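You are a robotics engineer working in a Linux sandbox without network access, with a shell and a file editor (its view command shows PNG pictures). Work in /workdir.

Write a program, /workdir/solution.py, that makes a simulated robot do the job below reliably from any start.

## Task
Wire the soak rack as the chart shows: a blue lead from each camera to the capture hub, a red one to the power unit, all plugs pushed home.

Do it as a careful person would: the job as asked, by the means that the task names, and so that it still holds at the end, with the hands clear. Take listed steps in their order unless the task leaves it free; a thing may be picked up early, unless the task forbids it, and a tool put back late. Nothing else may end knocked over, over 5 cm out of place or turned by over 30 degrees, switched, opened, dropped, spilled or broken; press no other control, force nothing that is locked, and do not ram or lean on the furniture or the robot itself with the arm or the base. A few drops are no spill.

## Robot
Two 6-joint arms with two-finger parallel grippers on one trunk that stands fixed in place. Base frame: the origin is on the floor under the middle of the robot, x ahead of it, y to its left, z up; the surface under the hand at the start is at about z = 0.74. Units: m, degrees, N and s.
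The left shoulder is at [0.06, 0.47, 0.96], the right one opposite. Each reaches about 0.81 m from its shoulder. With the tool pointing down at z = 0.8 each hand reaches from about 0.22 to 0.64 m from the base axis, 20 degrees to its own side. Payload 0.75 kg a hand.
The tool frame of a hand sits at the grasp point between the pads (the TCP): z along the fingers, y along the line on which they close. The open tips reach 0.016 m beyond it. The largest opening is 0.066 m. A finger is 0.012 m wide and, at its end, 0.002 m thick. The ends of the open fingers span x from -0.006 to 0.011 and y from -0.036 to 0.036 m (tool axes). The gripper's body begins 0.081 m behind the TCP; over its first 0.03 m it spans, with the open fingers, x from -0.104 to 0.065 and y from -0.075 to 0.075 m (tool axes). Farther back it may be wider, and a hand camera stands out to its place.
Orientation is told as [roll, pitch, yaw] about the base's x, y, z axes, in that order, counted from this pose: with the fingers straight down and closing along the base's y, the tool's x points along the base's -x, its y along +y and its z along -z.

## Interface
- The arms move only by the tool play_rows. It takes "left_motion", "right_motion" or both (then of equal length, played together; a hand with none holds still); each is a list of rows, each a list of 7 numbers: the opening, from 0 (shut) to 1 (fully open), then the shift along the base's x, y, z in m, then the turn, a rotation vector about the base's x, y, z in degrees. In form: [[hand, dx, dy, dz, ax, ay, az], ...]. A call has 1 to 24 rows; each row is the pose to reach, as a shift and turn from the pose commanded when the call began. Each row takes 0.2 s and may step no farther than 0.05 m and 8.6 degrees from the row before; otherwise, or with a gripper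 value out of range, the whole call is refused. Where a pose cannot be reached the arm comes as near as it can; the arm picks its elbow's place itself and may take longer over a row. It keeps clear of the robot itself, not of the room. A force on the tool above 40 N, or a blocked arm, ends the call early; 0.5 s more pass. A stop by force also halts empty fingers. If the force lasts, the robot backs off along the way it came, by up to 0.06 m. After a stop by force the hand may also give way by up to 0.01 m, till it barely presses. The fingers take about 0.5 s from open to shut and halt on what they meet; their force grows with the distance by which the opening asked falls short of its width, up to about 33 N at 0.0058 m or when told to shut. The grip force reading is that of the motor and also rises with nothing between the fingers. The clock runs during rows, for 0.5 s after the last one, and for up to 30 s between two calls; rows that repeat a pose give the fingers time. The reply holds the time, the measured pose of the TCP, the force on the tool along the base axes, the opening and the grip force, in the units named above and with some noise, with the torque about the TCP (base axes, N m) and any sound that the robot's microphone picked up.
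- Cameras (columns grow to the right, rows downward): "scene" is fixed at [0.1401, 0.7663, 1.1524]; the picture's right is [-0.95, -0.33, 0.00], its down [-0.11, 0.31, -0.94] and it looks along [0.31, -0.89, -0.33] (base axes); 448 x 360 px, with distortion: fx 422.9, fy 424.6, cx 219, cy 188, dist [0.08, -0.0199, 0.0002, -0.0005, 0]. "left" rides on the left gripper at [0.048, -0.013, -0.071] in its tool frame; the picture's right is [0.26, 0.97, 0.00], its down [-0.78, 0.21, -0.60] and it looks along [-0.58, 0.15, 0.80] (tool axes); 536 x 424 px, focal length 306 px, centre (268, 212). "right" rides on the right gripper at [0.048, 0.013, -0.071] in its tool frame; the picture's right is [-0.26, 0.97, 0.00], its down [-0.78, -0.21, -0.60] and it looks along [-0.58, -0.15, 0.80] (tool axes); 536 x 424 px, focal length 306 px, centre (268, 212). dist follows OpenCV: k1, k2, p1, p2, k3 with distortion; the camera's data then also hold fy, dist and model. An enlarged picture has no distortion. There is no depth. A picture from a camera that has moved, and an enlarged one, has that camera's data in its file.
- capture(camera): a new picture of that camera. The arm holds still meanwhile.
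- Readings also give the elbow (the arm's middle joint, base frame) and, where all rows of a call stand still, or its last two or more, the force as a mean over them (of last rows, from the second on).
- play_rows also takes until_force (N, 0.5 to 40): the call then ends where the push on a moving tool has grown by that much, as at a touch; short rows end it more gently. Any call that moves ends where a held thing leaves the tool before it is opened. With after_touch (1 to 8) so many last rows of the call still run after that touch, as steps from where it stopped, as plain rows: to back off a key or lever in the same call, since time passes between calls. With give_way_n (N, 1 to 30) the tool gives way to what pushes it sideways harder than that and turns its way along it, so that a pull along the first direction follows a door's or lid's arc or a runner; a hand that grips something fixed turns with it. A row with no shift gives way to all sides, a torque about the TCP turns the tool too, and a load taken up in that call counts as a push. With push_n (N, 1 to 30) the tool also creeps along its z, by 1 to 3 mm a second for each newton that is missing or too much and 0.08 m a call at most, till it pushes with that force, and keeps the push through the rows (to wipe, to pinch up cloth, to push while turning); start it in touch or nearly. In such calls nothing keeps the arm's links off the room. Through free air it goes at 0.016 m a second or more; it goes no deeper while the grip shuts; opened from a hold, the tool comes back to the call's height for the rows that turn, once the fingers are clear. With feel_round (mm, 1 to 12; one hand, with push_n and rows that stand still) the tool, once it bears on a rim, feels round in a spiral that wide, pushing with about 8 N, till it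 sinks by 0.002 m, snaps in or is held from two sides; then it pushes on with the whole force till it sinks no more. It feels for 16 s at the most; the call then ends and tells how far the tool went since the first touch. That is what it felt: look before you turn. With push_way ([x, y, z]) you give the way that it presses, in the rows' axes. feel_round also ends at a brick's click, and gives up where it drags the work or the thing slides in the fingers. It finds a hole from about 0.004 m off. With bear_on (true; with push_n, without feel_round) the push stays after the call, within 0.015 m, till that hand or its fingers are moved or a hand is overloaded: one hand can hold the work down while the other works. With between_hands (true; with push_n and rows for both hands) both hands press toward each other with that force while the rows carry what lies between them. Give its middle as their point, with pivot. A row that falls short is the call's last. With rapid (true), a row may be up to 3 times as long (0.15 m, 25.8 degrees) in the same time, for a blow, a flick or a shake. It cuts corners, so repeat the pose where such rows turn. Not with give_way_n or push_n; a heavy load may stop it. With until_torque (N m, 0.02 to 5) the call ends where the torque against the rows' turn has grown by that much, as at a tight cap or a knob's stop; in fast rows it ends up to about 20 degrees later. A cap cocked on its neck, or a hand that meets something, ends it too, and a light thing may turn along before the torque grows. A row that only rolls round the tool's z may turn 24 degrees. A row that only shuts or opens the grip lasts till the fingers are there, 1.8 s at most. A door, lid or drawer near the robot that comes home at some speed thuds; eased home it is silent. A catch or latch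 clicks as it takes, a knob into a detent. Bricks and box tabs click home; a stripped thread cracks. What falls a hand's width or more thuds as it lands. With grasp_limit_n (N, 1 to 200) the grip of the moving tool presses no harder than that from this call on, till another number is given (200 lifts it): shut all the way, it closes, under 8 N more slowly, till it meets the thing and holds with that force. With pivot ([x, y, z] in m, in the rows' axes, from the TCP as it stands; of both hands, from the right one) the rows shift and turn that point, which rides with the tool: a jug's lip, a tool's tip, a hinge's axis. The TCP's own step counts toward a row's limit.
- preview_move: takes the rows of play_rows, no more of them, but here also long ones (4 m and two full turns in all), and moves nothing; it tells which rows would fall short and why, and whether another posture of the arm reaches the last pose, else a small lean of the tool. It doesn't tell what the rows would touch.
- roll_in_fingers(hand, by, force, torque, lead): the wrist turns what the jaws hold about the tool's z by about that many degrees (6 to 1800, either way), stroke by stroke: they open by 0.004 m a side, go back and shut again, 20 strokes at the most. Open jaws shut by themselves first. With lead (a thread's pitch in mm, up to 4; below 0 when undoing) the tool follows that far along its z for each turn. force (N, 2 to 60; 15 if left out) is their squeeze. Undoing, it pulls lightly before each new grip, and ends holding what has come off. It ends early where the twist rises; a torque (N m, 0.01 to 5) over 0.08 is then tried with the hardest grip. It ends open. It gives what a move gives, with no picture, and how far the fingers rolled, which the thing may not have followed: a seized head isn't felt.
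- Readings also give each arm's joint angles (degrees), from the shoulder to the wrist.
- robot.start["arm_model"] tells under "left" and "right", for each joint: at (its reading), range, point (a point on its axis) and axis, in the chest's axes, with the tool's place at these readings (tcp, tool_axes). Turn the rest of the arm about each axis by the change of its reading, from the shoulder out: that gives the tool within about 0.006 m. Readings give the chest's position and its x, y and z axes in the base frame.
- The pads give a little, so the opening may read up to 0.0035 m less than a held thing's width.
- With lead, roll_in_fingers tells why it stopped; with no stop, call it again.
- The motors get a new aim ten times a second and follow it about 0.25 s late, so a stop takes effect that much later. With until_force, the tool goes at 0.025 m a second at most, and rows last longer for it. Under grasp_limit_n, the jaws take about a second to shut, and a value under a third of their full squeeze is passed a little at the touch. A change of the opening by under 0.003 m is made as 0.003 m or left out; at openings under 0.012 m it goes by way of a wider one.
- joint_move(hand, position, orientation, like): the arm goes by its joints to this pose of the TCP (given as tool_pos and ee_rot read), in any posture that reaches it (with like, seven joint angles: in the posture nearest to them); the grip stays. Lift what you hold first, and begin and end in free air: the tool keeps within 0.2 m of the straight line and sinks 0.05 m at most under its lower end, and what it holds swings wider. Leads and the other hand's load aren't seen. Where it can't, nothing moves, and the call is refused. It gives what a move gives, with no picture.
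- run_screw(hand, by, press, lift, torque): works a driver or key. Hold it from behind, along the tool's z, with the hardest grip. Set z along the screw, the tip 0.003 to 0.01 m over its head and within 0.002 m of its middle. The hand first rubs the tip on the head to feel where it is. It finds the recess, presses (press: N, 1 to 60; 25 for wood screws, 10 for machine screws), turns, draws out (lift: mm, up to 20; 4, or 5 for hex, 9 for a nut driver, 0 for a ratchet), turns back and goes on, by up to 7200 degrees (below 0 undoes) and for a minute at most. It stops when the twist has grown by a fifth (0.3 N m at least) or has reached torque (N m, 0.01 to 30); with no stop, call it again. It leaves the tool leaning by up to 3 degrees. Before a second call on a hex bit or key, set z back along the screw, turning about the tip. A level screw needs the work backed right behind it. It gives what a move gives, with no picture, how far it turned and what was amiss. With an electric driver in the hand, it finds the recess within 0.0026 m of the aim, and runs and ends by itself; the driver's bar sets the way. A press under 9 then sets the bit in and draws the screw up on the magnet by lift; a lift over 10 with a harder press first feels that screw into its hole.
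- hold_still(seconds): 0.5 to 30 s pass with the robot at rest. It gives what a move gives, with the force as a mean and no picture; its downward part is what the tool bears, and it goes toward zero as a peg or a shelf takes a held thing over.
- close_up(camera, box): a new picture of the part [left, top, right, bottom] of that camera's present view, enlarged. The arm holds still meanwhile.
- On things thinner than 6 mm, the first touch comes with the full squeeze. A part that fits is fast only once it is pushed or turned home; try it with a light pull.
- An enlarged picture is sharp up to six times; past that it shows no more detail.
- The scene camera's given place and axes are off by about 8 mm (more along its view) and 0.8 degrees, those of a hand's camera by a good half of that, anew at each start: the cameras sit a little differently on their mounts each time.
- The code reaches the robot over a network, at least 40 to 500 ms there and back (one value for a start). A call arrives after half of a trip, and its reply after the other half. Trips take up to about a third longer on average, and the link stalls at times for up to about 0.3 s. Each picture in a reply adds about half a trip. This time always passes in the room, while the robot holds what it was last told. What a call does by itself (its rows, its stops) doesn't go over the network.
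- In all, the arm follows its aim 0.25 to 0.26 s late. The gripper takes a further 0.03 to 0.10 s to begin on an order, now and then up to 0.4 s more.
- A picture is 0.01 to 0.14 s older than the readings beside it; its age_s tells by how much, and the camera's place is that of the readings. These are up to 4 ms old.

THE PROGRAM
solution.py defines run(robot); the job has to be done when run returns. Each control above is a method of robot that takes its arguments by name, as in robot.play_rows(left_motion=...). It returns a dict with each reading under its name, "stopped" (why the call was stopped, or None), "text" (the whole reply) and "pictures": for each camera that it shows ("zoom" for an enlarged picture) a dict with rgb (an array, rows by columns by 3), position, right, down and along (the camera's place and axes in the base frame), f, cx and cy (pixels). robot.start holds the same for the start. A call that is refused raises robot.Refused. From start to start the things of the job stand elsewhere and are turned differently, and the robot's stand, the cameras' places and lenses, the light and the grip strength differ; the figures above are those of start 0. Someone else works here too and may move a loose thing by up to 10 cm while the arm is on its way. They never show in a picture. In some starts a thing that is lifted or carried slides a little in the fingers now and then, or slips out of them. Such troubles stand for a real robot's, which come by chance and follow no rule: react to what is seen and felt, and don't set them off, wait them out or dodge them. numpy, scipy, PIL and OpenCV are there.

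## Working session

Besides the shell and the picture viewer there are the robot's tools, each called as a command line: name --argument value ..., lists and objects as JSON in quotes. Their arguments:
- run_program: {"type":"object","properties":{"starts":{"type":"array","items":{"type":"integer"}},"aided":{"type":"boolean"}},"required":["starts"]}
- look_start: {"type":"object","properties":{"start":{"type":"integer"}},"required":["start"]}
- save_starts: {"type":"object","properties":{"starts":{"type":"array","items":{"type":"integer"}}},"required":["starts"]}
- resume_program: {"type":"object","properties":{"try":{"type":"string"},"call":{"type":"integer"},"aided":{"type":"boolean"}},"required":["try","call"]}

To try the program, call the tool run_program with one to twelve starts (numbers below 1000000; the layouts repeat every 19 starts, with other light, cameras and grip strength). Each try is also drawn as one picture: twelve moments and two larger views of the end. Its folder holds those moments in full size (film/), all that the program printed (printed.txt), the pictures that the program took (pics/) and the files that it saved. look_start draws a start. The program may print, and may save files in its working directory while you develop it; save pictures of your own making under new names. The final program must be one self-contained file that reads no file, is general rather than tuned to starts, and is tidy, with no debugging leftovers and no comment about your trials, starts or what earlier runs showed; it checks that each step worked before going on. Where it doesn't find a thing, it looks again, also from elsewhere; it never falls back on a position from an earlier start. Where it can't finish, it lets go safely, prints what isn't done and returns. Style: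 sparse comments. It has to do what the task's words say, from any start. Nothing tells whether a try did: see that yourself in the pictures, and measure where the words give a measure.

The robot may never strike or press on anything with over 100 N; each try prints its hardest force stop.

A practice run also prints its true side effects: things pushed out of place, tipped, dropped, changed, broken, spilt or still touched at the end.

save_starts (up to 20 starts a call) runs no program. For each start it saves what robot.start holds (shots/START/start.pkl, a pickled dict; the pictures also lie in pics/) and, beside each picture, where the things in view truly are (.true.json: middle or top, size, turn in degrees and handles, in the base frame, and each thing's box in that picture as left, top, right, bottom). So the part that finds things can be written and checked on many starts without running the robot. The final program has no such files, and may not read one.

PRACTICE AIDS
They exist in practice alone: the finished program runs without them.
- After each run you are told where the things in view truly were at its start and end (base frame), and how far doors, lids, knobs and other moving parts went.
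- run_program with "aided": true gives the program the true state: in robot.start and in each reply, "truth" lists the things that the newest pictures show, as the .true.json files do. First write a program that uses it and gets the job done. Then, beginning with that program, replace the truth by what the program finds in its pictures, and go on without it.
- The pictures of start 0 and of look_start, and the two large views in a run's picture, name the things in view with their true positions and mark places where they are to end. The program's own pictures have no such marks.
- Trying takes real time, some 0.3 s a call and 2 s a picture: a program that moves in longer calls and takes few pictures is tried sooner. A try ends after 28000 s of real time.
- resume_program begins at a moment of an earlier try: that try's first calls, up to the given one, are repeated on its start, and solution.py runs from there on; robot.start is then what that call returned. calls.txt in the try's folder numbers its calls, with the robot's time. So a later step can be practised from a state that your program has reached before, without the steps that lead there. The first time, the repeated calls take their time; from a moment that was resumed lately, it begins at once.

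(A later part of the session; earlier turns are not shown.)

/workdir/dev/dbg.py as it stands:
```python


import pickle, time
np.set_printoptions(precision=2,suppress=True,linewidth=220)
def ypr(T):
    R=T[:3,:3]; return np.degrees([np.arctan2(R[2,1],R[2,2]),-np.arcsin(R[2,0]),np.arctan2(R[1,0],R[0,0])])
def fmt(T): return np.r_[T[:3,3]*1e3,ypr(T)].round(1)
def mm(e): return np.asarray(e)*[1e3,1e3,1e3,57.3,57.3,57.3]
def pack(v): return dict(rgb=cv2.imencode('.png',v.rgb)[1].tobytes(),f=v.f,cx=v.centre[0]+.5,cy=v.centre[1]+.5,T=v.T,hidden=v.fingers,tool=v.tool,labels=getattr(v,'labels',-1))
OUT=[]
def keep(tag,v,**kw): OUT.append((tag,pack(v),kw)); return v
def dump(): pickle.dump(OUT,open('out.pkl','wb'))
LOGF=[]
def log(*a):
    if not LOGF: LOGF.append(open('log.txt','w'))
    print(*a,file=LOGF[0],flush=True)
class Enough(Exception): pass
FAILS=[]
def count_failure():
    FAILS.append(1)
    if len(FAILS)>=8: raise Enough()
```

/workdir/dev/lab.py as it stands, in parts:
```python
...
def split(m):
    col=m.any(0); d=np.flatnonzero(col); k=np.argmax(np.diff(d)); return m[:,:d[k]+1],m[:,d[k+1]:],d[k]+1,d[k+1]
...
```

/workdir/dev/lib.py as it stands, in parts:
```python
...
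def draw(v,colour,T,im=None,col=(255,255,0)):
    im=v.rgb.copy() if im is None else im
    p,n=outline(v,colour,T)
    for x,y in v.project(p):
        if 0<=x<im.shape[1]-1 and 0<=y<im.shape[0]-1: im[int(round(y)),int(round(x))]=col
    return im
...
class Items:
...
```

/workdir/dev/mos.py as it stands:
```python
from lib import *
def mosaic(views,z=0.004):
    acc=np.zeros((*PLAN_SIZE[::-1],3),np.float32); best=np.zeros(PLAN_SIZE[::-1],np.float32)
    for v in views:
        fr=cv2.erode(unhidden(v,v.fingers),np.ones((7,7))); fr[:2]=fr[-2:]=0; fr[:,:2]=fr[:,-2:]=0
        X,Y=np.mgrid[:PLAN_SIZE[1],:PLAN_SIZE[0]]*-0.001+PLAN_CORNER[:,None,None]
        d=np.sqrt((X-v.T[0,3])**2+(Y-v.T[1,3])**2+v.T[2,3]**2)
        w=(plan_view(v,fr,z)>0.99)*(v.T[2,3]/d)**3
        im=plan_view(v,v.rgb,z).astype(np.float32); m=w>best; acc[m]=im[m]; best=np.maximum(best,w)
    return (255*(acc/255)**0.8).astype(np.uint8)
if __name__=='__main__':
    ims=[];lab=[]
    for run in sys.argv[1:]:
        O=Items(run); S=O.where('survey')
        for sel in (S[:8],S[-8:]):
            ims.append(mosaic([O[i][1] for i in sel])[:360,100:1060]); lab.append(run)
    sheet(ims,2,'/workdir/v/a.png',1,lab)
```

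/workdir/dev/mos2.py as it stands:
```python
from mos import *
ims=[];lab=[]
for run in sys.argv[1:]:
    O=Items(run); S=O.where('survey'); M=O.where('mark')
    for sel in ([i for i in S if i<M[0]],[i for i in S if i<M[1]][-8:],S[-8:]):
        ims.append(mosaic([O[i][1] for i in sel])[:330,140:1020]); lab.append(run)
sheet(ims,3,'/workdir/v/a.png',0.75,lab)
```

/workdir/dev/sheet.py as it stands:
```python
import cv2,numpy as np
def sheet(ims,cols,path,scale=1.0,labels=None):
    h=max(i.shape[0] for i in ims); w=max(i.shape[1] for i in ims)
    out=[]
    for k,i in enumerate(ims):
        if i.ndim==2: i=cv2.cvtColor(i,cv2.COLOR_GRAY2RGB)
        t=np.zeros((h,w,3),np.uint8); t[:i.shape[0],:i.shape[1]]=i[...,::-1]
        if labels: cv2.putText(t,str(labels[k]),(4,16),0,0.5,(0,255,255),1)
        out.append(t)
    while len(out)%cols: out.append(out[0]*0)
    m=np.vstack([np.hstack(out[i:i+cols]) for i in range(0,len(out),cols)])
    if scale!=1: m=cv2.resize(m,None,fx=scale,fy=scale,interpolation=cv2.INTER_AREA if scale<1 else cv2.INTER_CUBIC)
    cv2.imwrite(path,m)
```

View /workdir/v/a.png

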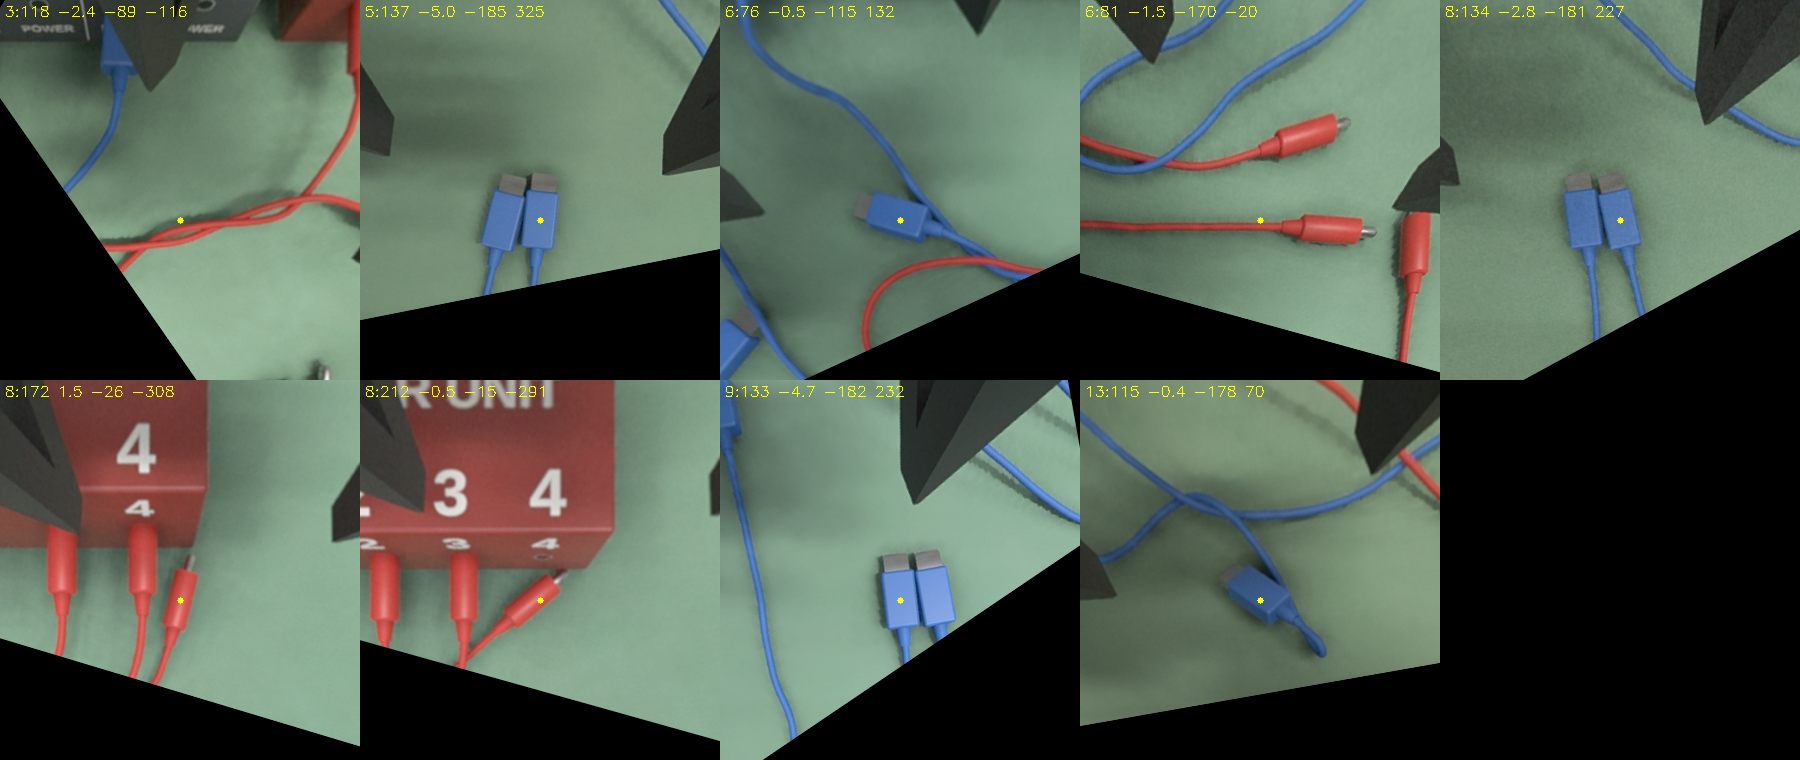

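```bash
cd /workdir && python dev/mos2.py 016_start{2,3,5,6,8,9,13}; for s in 5 8 9; do echo "--- $s"; grep -E "==|FAIL|pop|relay|moved" runs/016_start$s/log.txt | sed -n '/== [a-z]* plug for/,$p' | grep -E "blue" | cut -c1-150 | head -24; done
```

```text
--- 5
== blue plug for hub port 2 [-170.3  172.3    4.7    0.2    0.3   -0.8] t 554.9 pic 67
== blue plug for camera C [-166.   133.4    3.6   -6.9   -0.2   12.5] t 599.2 pic 72
  moved blue plug for camera C [-166.   133.4    3.6   -6.9   -0.2   12.5] [-160.   129.5    4.     4.2    0.   -33.4] 1.0
== blue plug for camera C [-156.  105.    5.    0.   -0.    0.] t 646.1 pic 75
== blue plug for camera D [-165.1   20.2    4.9   -0.    -0.6    5.2] t 699.4 pic 80
== blue plug for hub port 4 [-170.6   64.1    4.2    3.9   -0.4   -1.3] t 744.4 pic 85
  moved blue plug for hub port 4 [-170.6   64.1    4.2    3.9   -0.4   -1.3] [-168.3   78.6    4.1   -2.5    0.2   58.3] 1.0
== blue plug for hub port 4 [-171.  105.    5.    0.   -0.    0.] t 795.9 pic 88
  moved blue plug for hub port 1 [-165.7  272.9    5.     0.5    0.    28.7] [-168.7  251.5    4.6   -0.2    1.1   10.9] 1.0
== blue plug for hub port 1 [-168.7  251.5    4.6   -0.2    1.1   10.9] t 851.8 pic 93
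== blue plug for camera B [-164.9  221.1    4.2   -3.3   -0.9   17.3] t 896.0 pic 98
  moved blue plug for camera B [-164.9  221.1    4.2   -3.3   -0.9   17.3] [-158.9  197.7    4.5   -0.     0.5  -49.3] 1.0
== blue plug for camera B [-157.3  170.9    5.     0.    -0.    25. ] t 953.9 pic 101
== blue plug for camera A [-171.   324.5    4.6   -1.     0.1   -3.9] t 1301.9 pic 136
  moved blue plug for hub port 3 [-170.2  369.4    4.8   -0.6   -0.4  -15.4] [-172.1  338.8    4.6    2.2   -1.1  -15.2] 0.74
== blue plug for camera A [-168.6  320.1    5.     0.    -0.    -5.7] t 1333.3 pic 139
== blue plug for camera A [-171.9  320.2    4.8   -0.4    0.8  -12.5] t 1355.3 pic 142
  moved blue plug for hub port 3 [-172.1  338.8    4.6    2.2   -1.1  -15.2] [-165.1  334.7    4.7    0.5   -0.7  -15.6] 0.67
== blue plug for camera A [-170.   318.2    5.     0.    -0.   -10.6] t 1382.1 pic 145
  moved blue plug for hub port 3 [-165.1  334.7    4.7    0.5   -0.7  -15.6] [-160.   340.8    4.     3.5   -0.5  -13.4] 0.99
== blue plug for hub port 3 [-160.   340.8    4.     3.5   -0.5  -13.4] t 1417.2 pic 148
== blue plug for camera A [-141.  270.    5.    0.   -0.    0.] t 1688.8 pic 185
  moved blue plug for camera A [-141.  270.    5.    0.   -0.    0.] [-140.   273.     4.3   -2.1    0.    76.4] 1.0
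--- 8
== blue plug for hub port 4 [-169.9   95.2    4.6   -0.1    0.5   -1.7] t 751.0 pic 84
== blue plug for camera D [-163.4   48.4    3.6   -6.1    0.8   -5. ] t 802.3 pic 89
  moved blue plug for camera D [-163.4   48.4    3.6   -6.1    0.8   -5. ] [-160.6   39.4    4.1    1.8    0.6  -51.9] 1.0
== blue plug for camera D [-156.   15.    5.    0.   -0.    0.] t 852.0 pic 92
== blue plug for hub port 2 [-163.2  184.4    4.5   -0.3    0.7    2.3] t 906.7 pic 97
== blue plug for camera C [-167.5  137.3    3.8   -6.1    0.1    1.2] t 956.2 pic 102
  moved blue plug for camera C [-167.5  137.3    3.8   -6.1    0.1    1.2] [-162.8  125.2    4.3    2.1   -0.   -49.1] 1.0
== blue plug for camera C [-187.3   80.9    5.     0.    -0.    25. ] t 1009.4 pic 105
== blue plug for camera C [-186.   30.    5.    0.   -0.    0.] t 1060.9 pic 108
== blue plug for hub port 1 [-166.4  281.     4.7   -0.3    0.7   19.4] t 1221.6 pic 123
  moved blue plug for camera B [-168.   233.     4.6   -0.2    0.6   11.3] [-166.6  246.4    4.6   -0.9   -0.5    7.2] 0.71
  moved blue plug for hub port 1 [-166.4  281.     4.7   -0.3    0.7   19.4] [-167.2  230.4    4.9   -0.1   -0.2   13.5] 0.71
== blue plug for hub port 1 [-169.3  228.6    5.     0.    -0.    12.2] t 1285.3 pic 136
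== blue plug for hub port 1 [-167.   224.9    5.     0.    -0.     7.5] t 1308.8 pic 139
  moved blue plug for camera B [-166.6  246.4    4.6   -0.9   -0.5    7.2] [-160.7  245.8    4.     5.    -0.1   -1.5] 1.0
== blue plug for camera B [-160.7  245.8    4.     5.    -0.1   -1.5] t 1372.2 pic 145
  moved blue plug for camera B [-160.7  245.8    4.     5.    -0.1   -1.5] [-163.   237.7    4.7    1.4   -0.9 -117.6] 1.0
== blue plug for camera A [-85.2 332.7   4.5  -0.2   1.4 -20.7] t 1526.5 pic 160
== blue plug for hub port 3 [-66.8 376.8   4.2   2.1   0.  -22.6] t 1575.7 pic 165
  moved blue plug for hub port 3 [-66.8 376.8   4.2   2.1   0.  -22.6] [-64.  384.3   4.2  -3.5  -0.   46.7] 1.0
--- 9
== blue plug for hub port 4 [-168.    84.5    4.6    0.6    0.7   46.8] t 543.4 pic 60
== blue plug for camera D [-159.3   32.     4.4   -3.    -0.2    7.2] t 596.1 pic 65
  moved blue plug for camera D [-159.3   32.     4.4   -3.    -0.2    7.2] [-67.8  49.4   4.7  -3.8  -0.2  12.2] 0.99
  moved blue plug for camera C [-165.9  132.     4.8    1.3    0.    16. ] [-159.8  128.3    4.7    2.1    0.1   25. ] 1.0
== blue plug for hub port 2 [-167.8  180.2    4.8    0.     0.4   26.2] t 1015.0 pic 106
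== blue plug for camera C [-159.8  128.3    4.7    2.1    0.1   25. ] t 1067.5 pic 111
  moved blue plug for camera C [-159.8  128.3    4.7    2.1    0.1   25. ] [-151.3  110.7    4.3   -0.7    0.9  -48.9] 1.0
== blue plug for camera C [-187.3   80.9    5.     0.    -0.    25. ] t 1134.5 pic 114
== blue plug for camera C [-186.   30.    5.    0.   -0.    0.] t 1188.7 pic 117
== blue plug for hub port 1 [-168.1  270.5    4.5   -0.7    0.7   19. ] t 1367.0 pic 132
  moved blue plug for hub port 1 [-168.1  270.5    4.5   -0.7    0.7   19. ] [-167.4  233.7    4.6   -0.3   -0.3    6. ] 0.64
== blue plug for hub port 1 [-166.4  228.1    5.     0.    -0.     6.3] t 1398.3 pic 135
  moved blue plug for camera B [-167.2  220.6    4.6   -0.2    0.8    9.3] [-162.7  207.5    3.7   -0.4    0.     5.6] 1.0
== blue plug for camera B [-162.7  207.5    3.7   -0.4    0.     5.6] t 1454.0 pic 140
  moved blue plug for camera B [-162.7  207.5    3.7   -0.4    0.     5.6] [-155.7  186.9    4.2    2.7   -0.2  -48.8] 1.0
== blue plug for camera A [-71.5 325.7   4.8  -0.1   0.4  11.3] t 1628.8 pic 155
== blue plug for hub port 3 [-80.9 372.9   4.4   0.5   0.1  11.1] t 1684.7 pic 160
```

View /workdir/v/a.png

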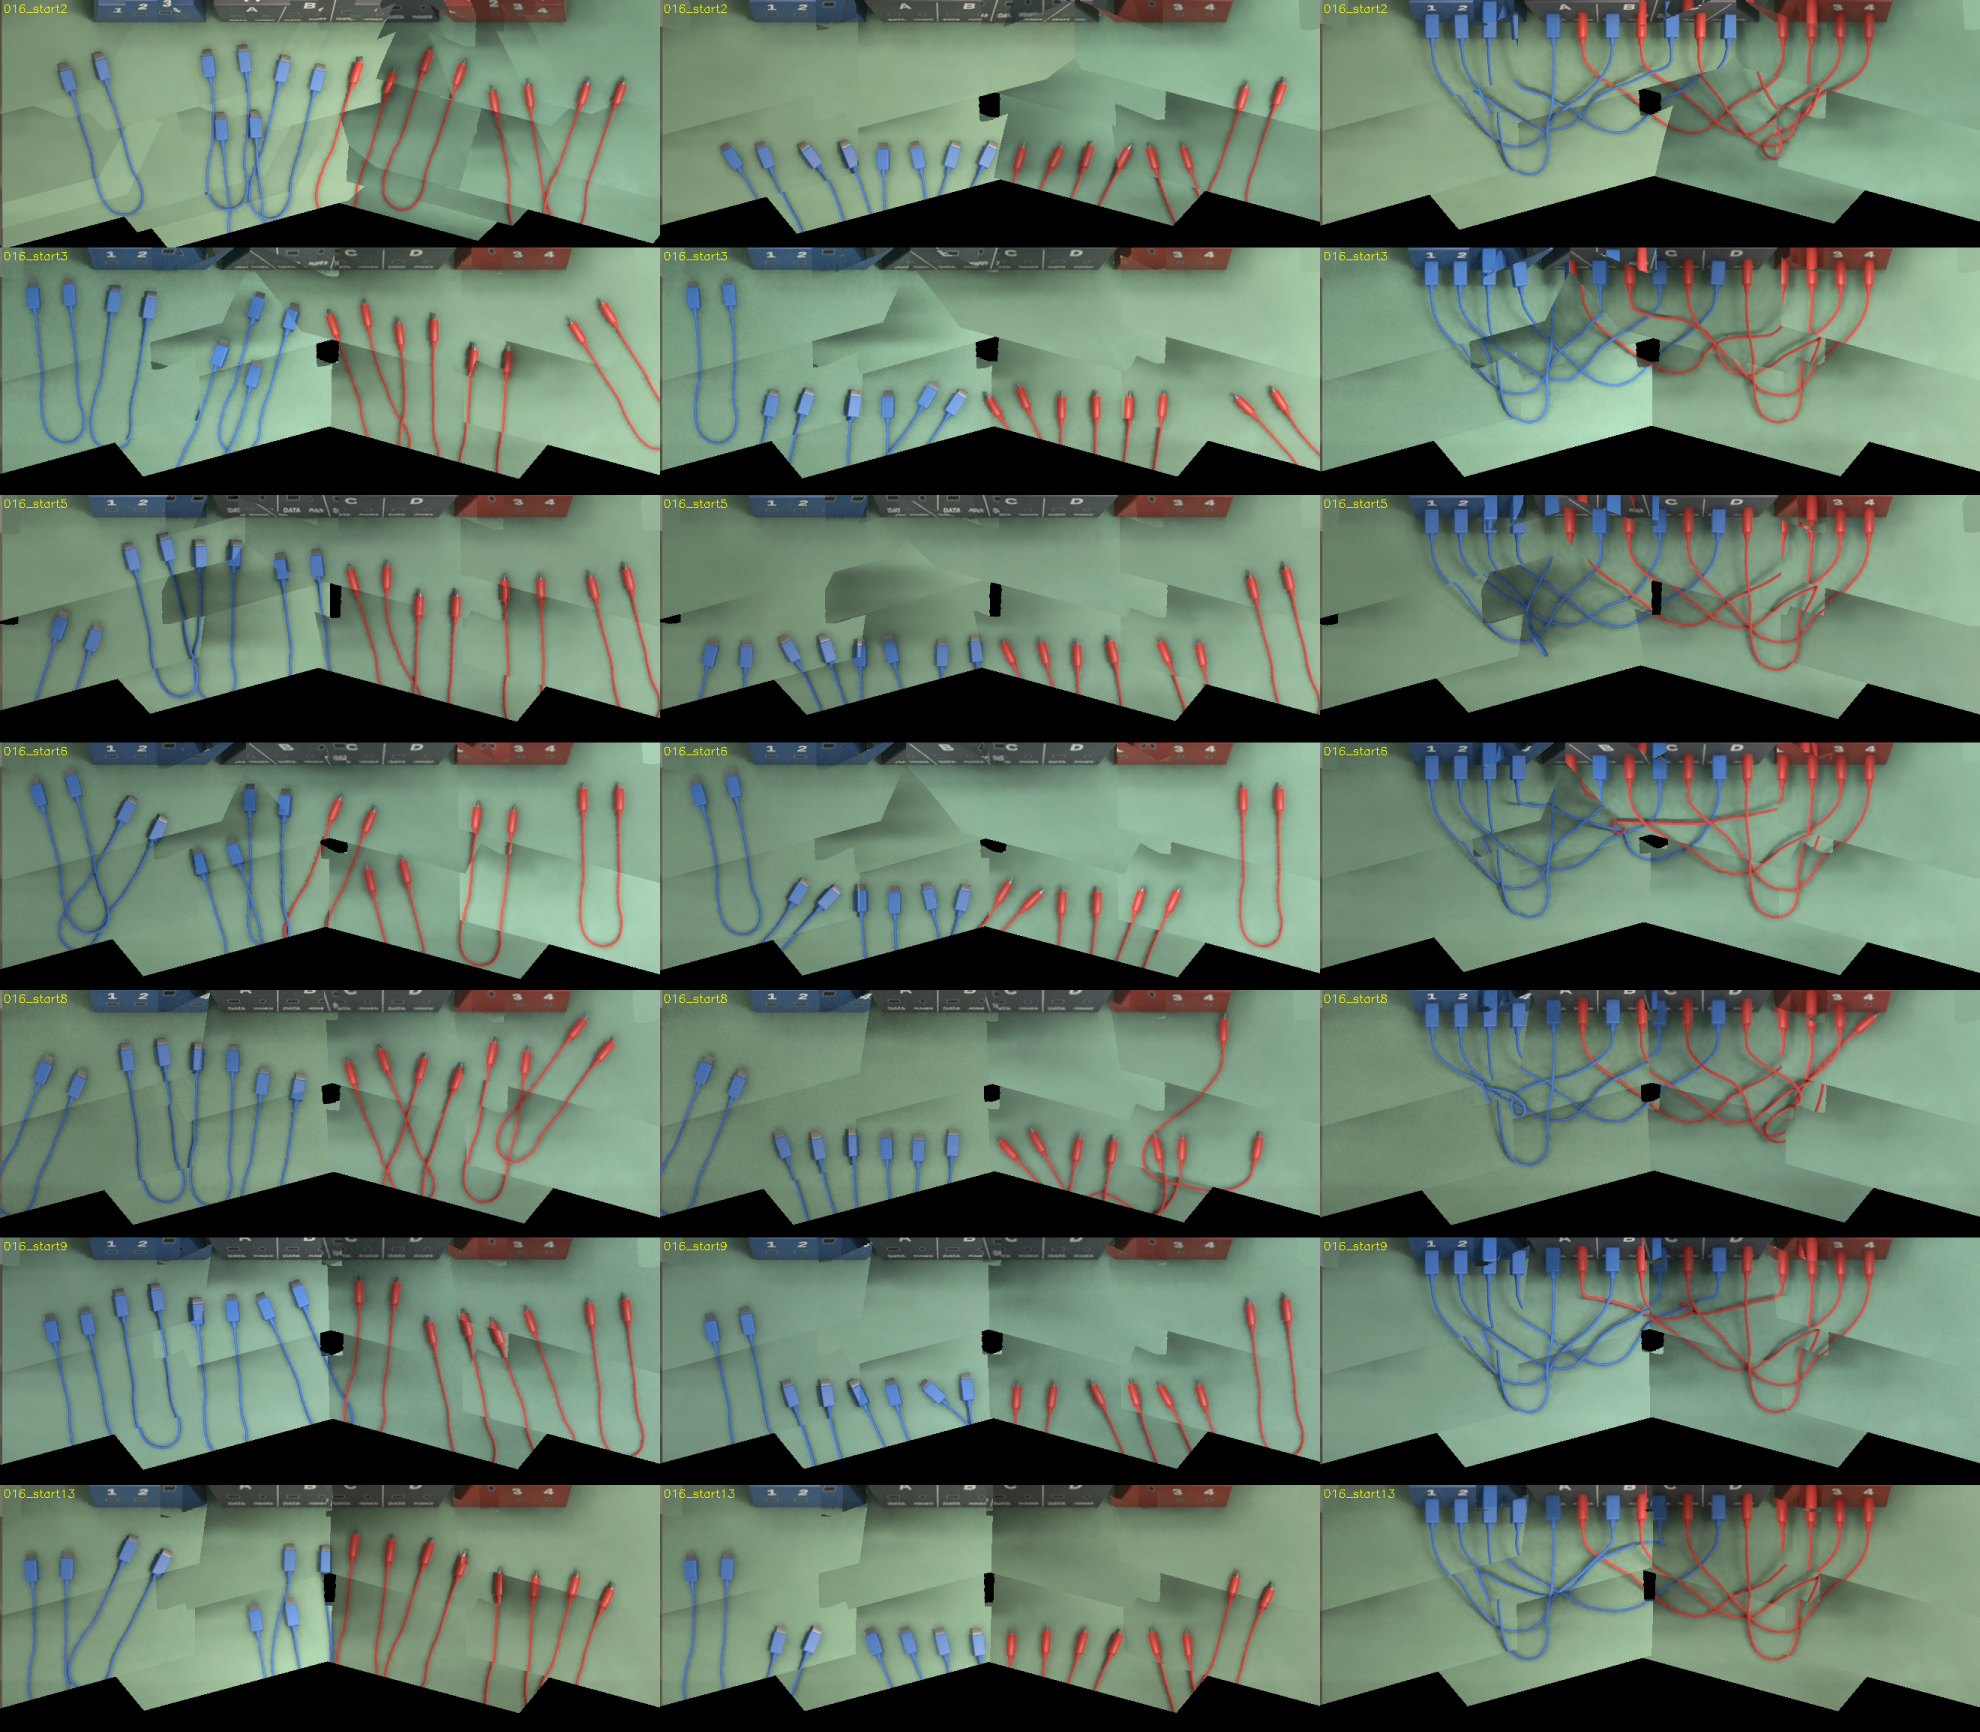

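```bash
cd /workdir && cat > dev/flat.py <<'E'
from lib import *
# usage: flat.py run:idx,idx run:idx ...
ims=[];lab=[]
for a in sys.argv[2:]:
    run,sel=a.split(':'); O=Items(run)
    for i in map(int,sel.split(',')):
        t,v,kw=O[i]; im=(255*(v.rgb/255.)**.75).astype(np.uint8)
        if kw.get('T') is not None: draw(v,kw['colour'],kw['T'],im)
        ims.append(cv2.resize(im[::-1,::-1],None,fx=.72,fy=.72,interpolation=cv2.INTER_AREA)); lab.append(f'{run[9:]}:{i} {t}')
sheet(ims,int(sys.argv[1]),'/workdir/v/a.png',1,lab)
E
python dev/flat.py 5 016_start8:55,57,58,60,61,102,105,108,123 016_start9:111,114,117,132 016_start5:98,136; sed -n '/t 500.0/,/t 5[6-9]/p' runs/016_start8/log.txt | cut -c1-150
```

```text
== tidy red plug [ -14.2 -334.5    5.5    0.1    0.9  -31.3] [-170. -307.    6.    0.   -0.    0.] t 500.0 pic 55
  close [ -14.7 -334.3    5.     1.2   -1.   -31.7] 0.98 True
  grip -14 26 15.4
  hover [-0.6  0.3  1.8 -2.4  1.4 -0.1] 0.96
  at [ 0.18 -0.34  0.33 -0.15 -0.27 -0.09] -0.0
== tidy red plug [-171.7 -366.6    5.3   -0.5    0.8  -29.7] [-170. -353.    6.    0.   -0.    0.] t 529.2 pic 58
  moved red plug [-170. -307.    6.    0.   -0.    0.] [-169.2 -314.4    5.3   -0.3    0.4   -4.3] 1.0
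  close [-172.4 -369.9    4.2    2.2   -0.8  -43.4] 0.98 True
  grip -14 26 21.1
  hover [-0.5  0.1  2.1 -4.5  0.6 -0.1] 1.0
  at [-0.49 -0.42  0.38  0.11  0.04 -0.14] -0.0
  moved red plug [-168.8 -255.5    5.6   -0.1   -0.2    1.3] [-162.1 -257.     5.8   -0.1    0.1   -2.9] 0.68
  moved red plug [-169.2 -314.4    5.3   -0.3    0.4   -4.3] [ -10.5 -311.3    5.7   -0.     0.2   -1.3] 1.0
  moved red plug [-203.2 -215.9    5.8    0.     0.4 -167.8] [-168.4 -221.3    5.8    0.1    0.1   14.9] 1.0
red plug for camera A [-172.1  -15.1    5.7   -0.3    0.3   41.8] 0.088
red plug for power unit port 1 [-160.5  -56.6    5.8    0.3    0.1   29.2] -0.189
blue plug for hub port 4 [-169.7   95.1    4.7    2.9   -0.2   -1.6] 0.189
blue plug for camera D [-163.5   49.3    4.7    0.1    0.3   -3.4] -0.088
blue plug for hub port 2 [-163.5  184.1    4.8   -0.     0.4    2.4] 0.257
blue plug for camera C [-167.3  138.1    4.9    0.3    0.     1.5] -0.018
red plug for power unit port 3 [-171.7 -164.3    5.7   -0.3    0.1   -9.1] -0.257
red plug for camera B [-168.9 -118.5    5.7   -0.2    0.1  -10.2] 0.018
blue plug for hub port 1 [-165.9  280.8    4.8   -0.     0.7   18.9] 0.291
blue plug for camera B [-167.7  232.6    4.8   -0.     0.2   10.5] 0.052
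red plug for power unit port 4 [-168.3 -256.5    5.7    0.4    0.    -2.2] -0.291
red plug for camera C [-168.4 -221.3    5.8    0.1    0.1   14.9] -0.052
blue plug for camera A [-85.3 332.2   4.8   3.5  -0.5 -22.3] 0.122
blue plug for hub port 3 [-66.9 376.4   4.8   1.   -0.3 -22.9] 0.223
red plug for camera D [ -10.5 -311.3    5.7   -0.     0.2   -1.3] -0.122
red plug for power unit port 2 [-166.6 -358.9    5.7    0.4    0.1  -11.5] -0.223
== red plug for camera A [-172.1  -15.1    5.7   -0.3    0.3   41.8] t 590.7 pic 71
```

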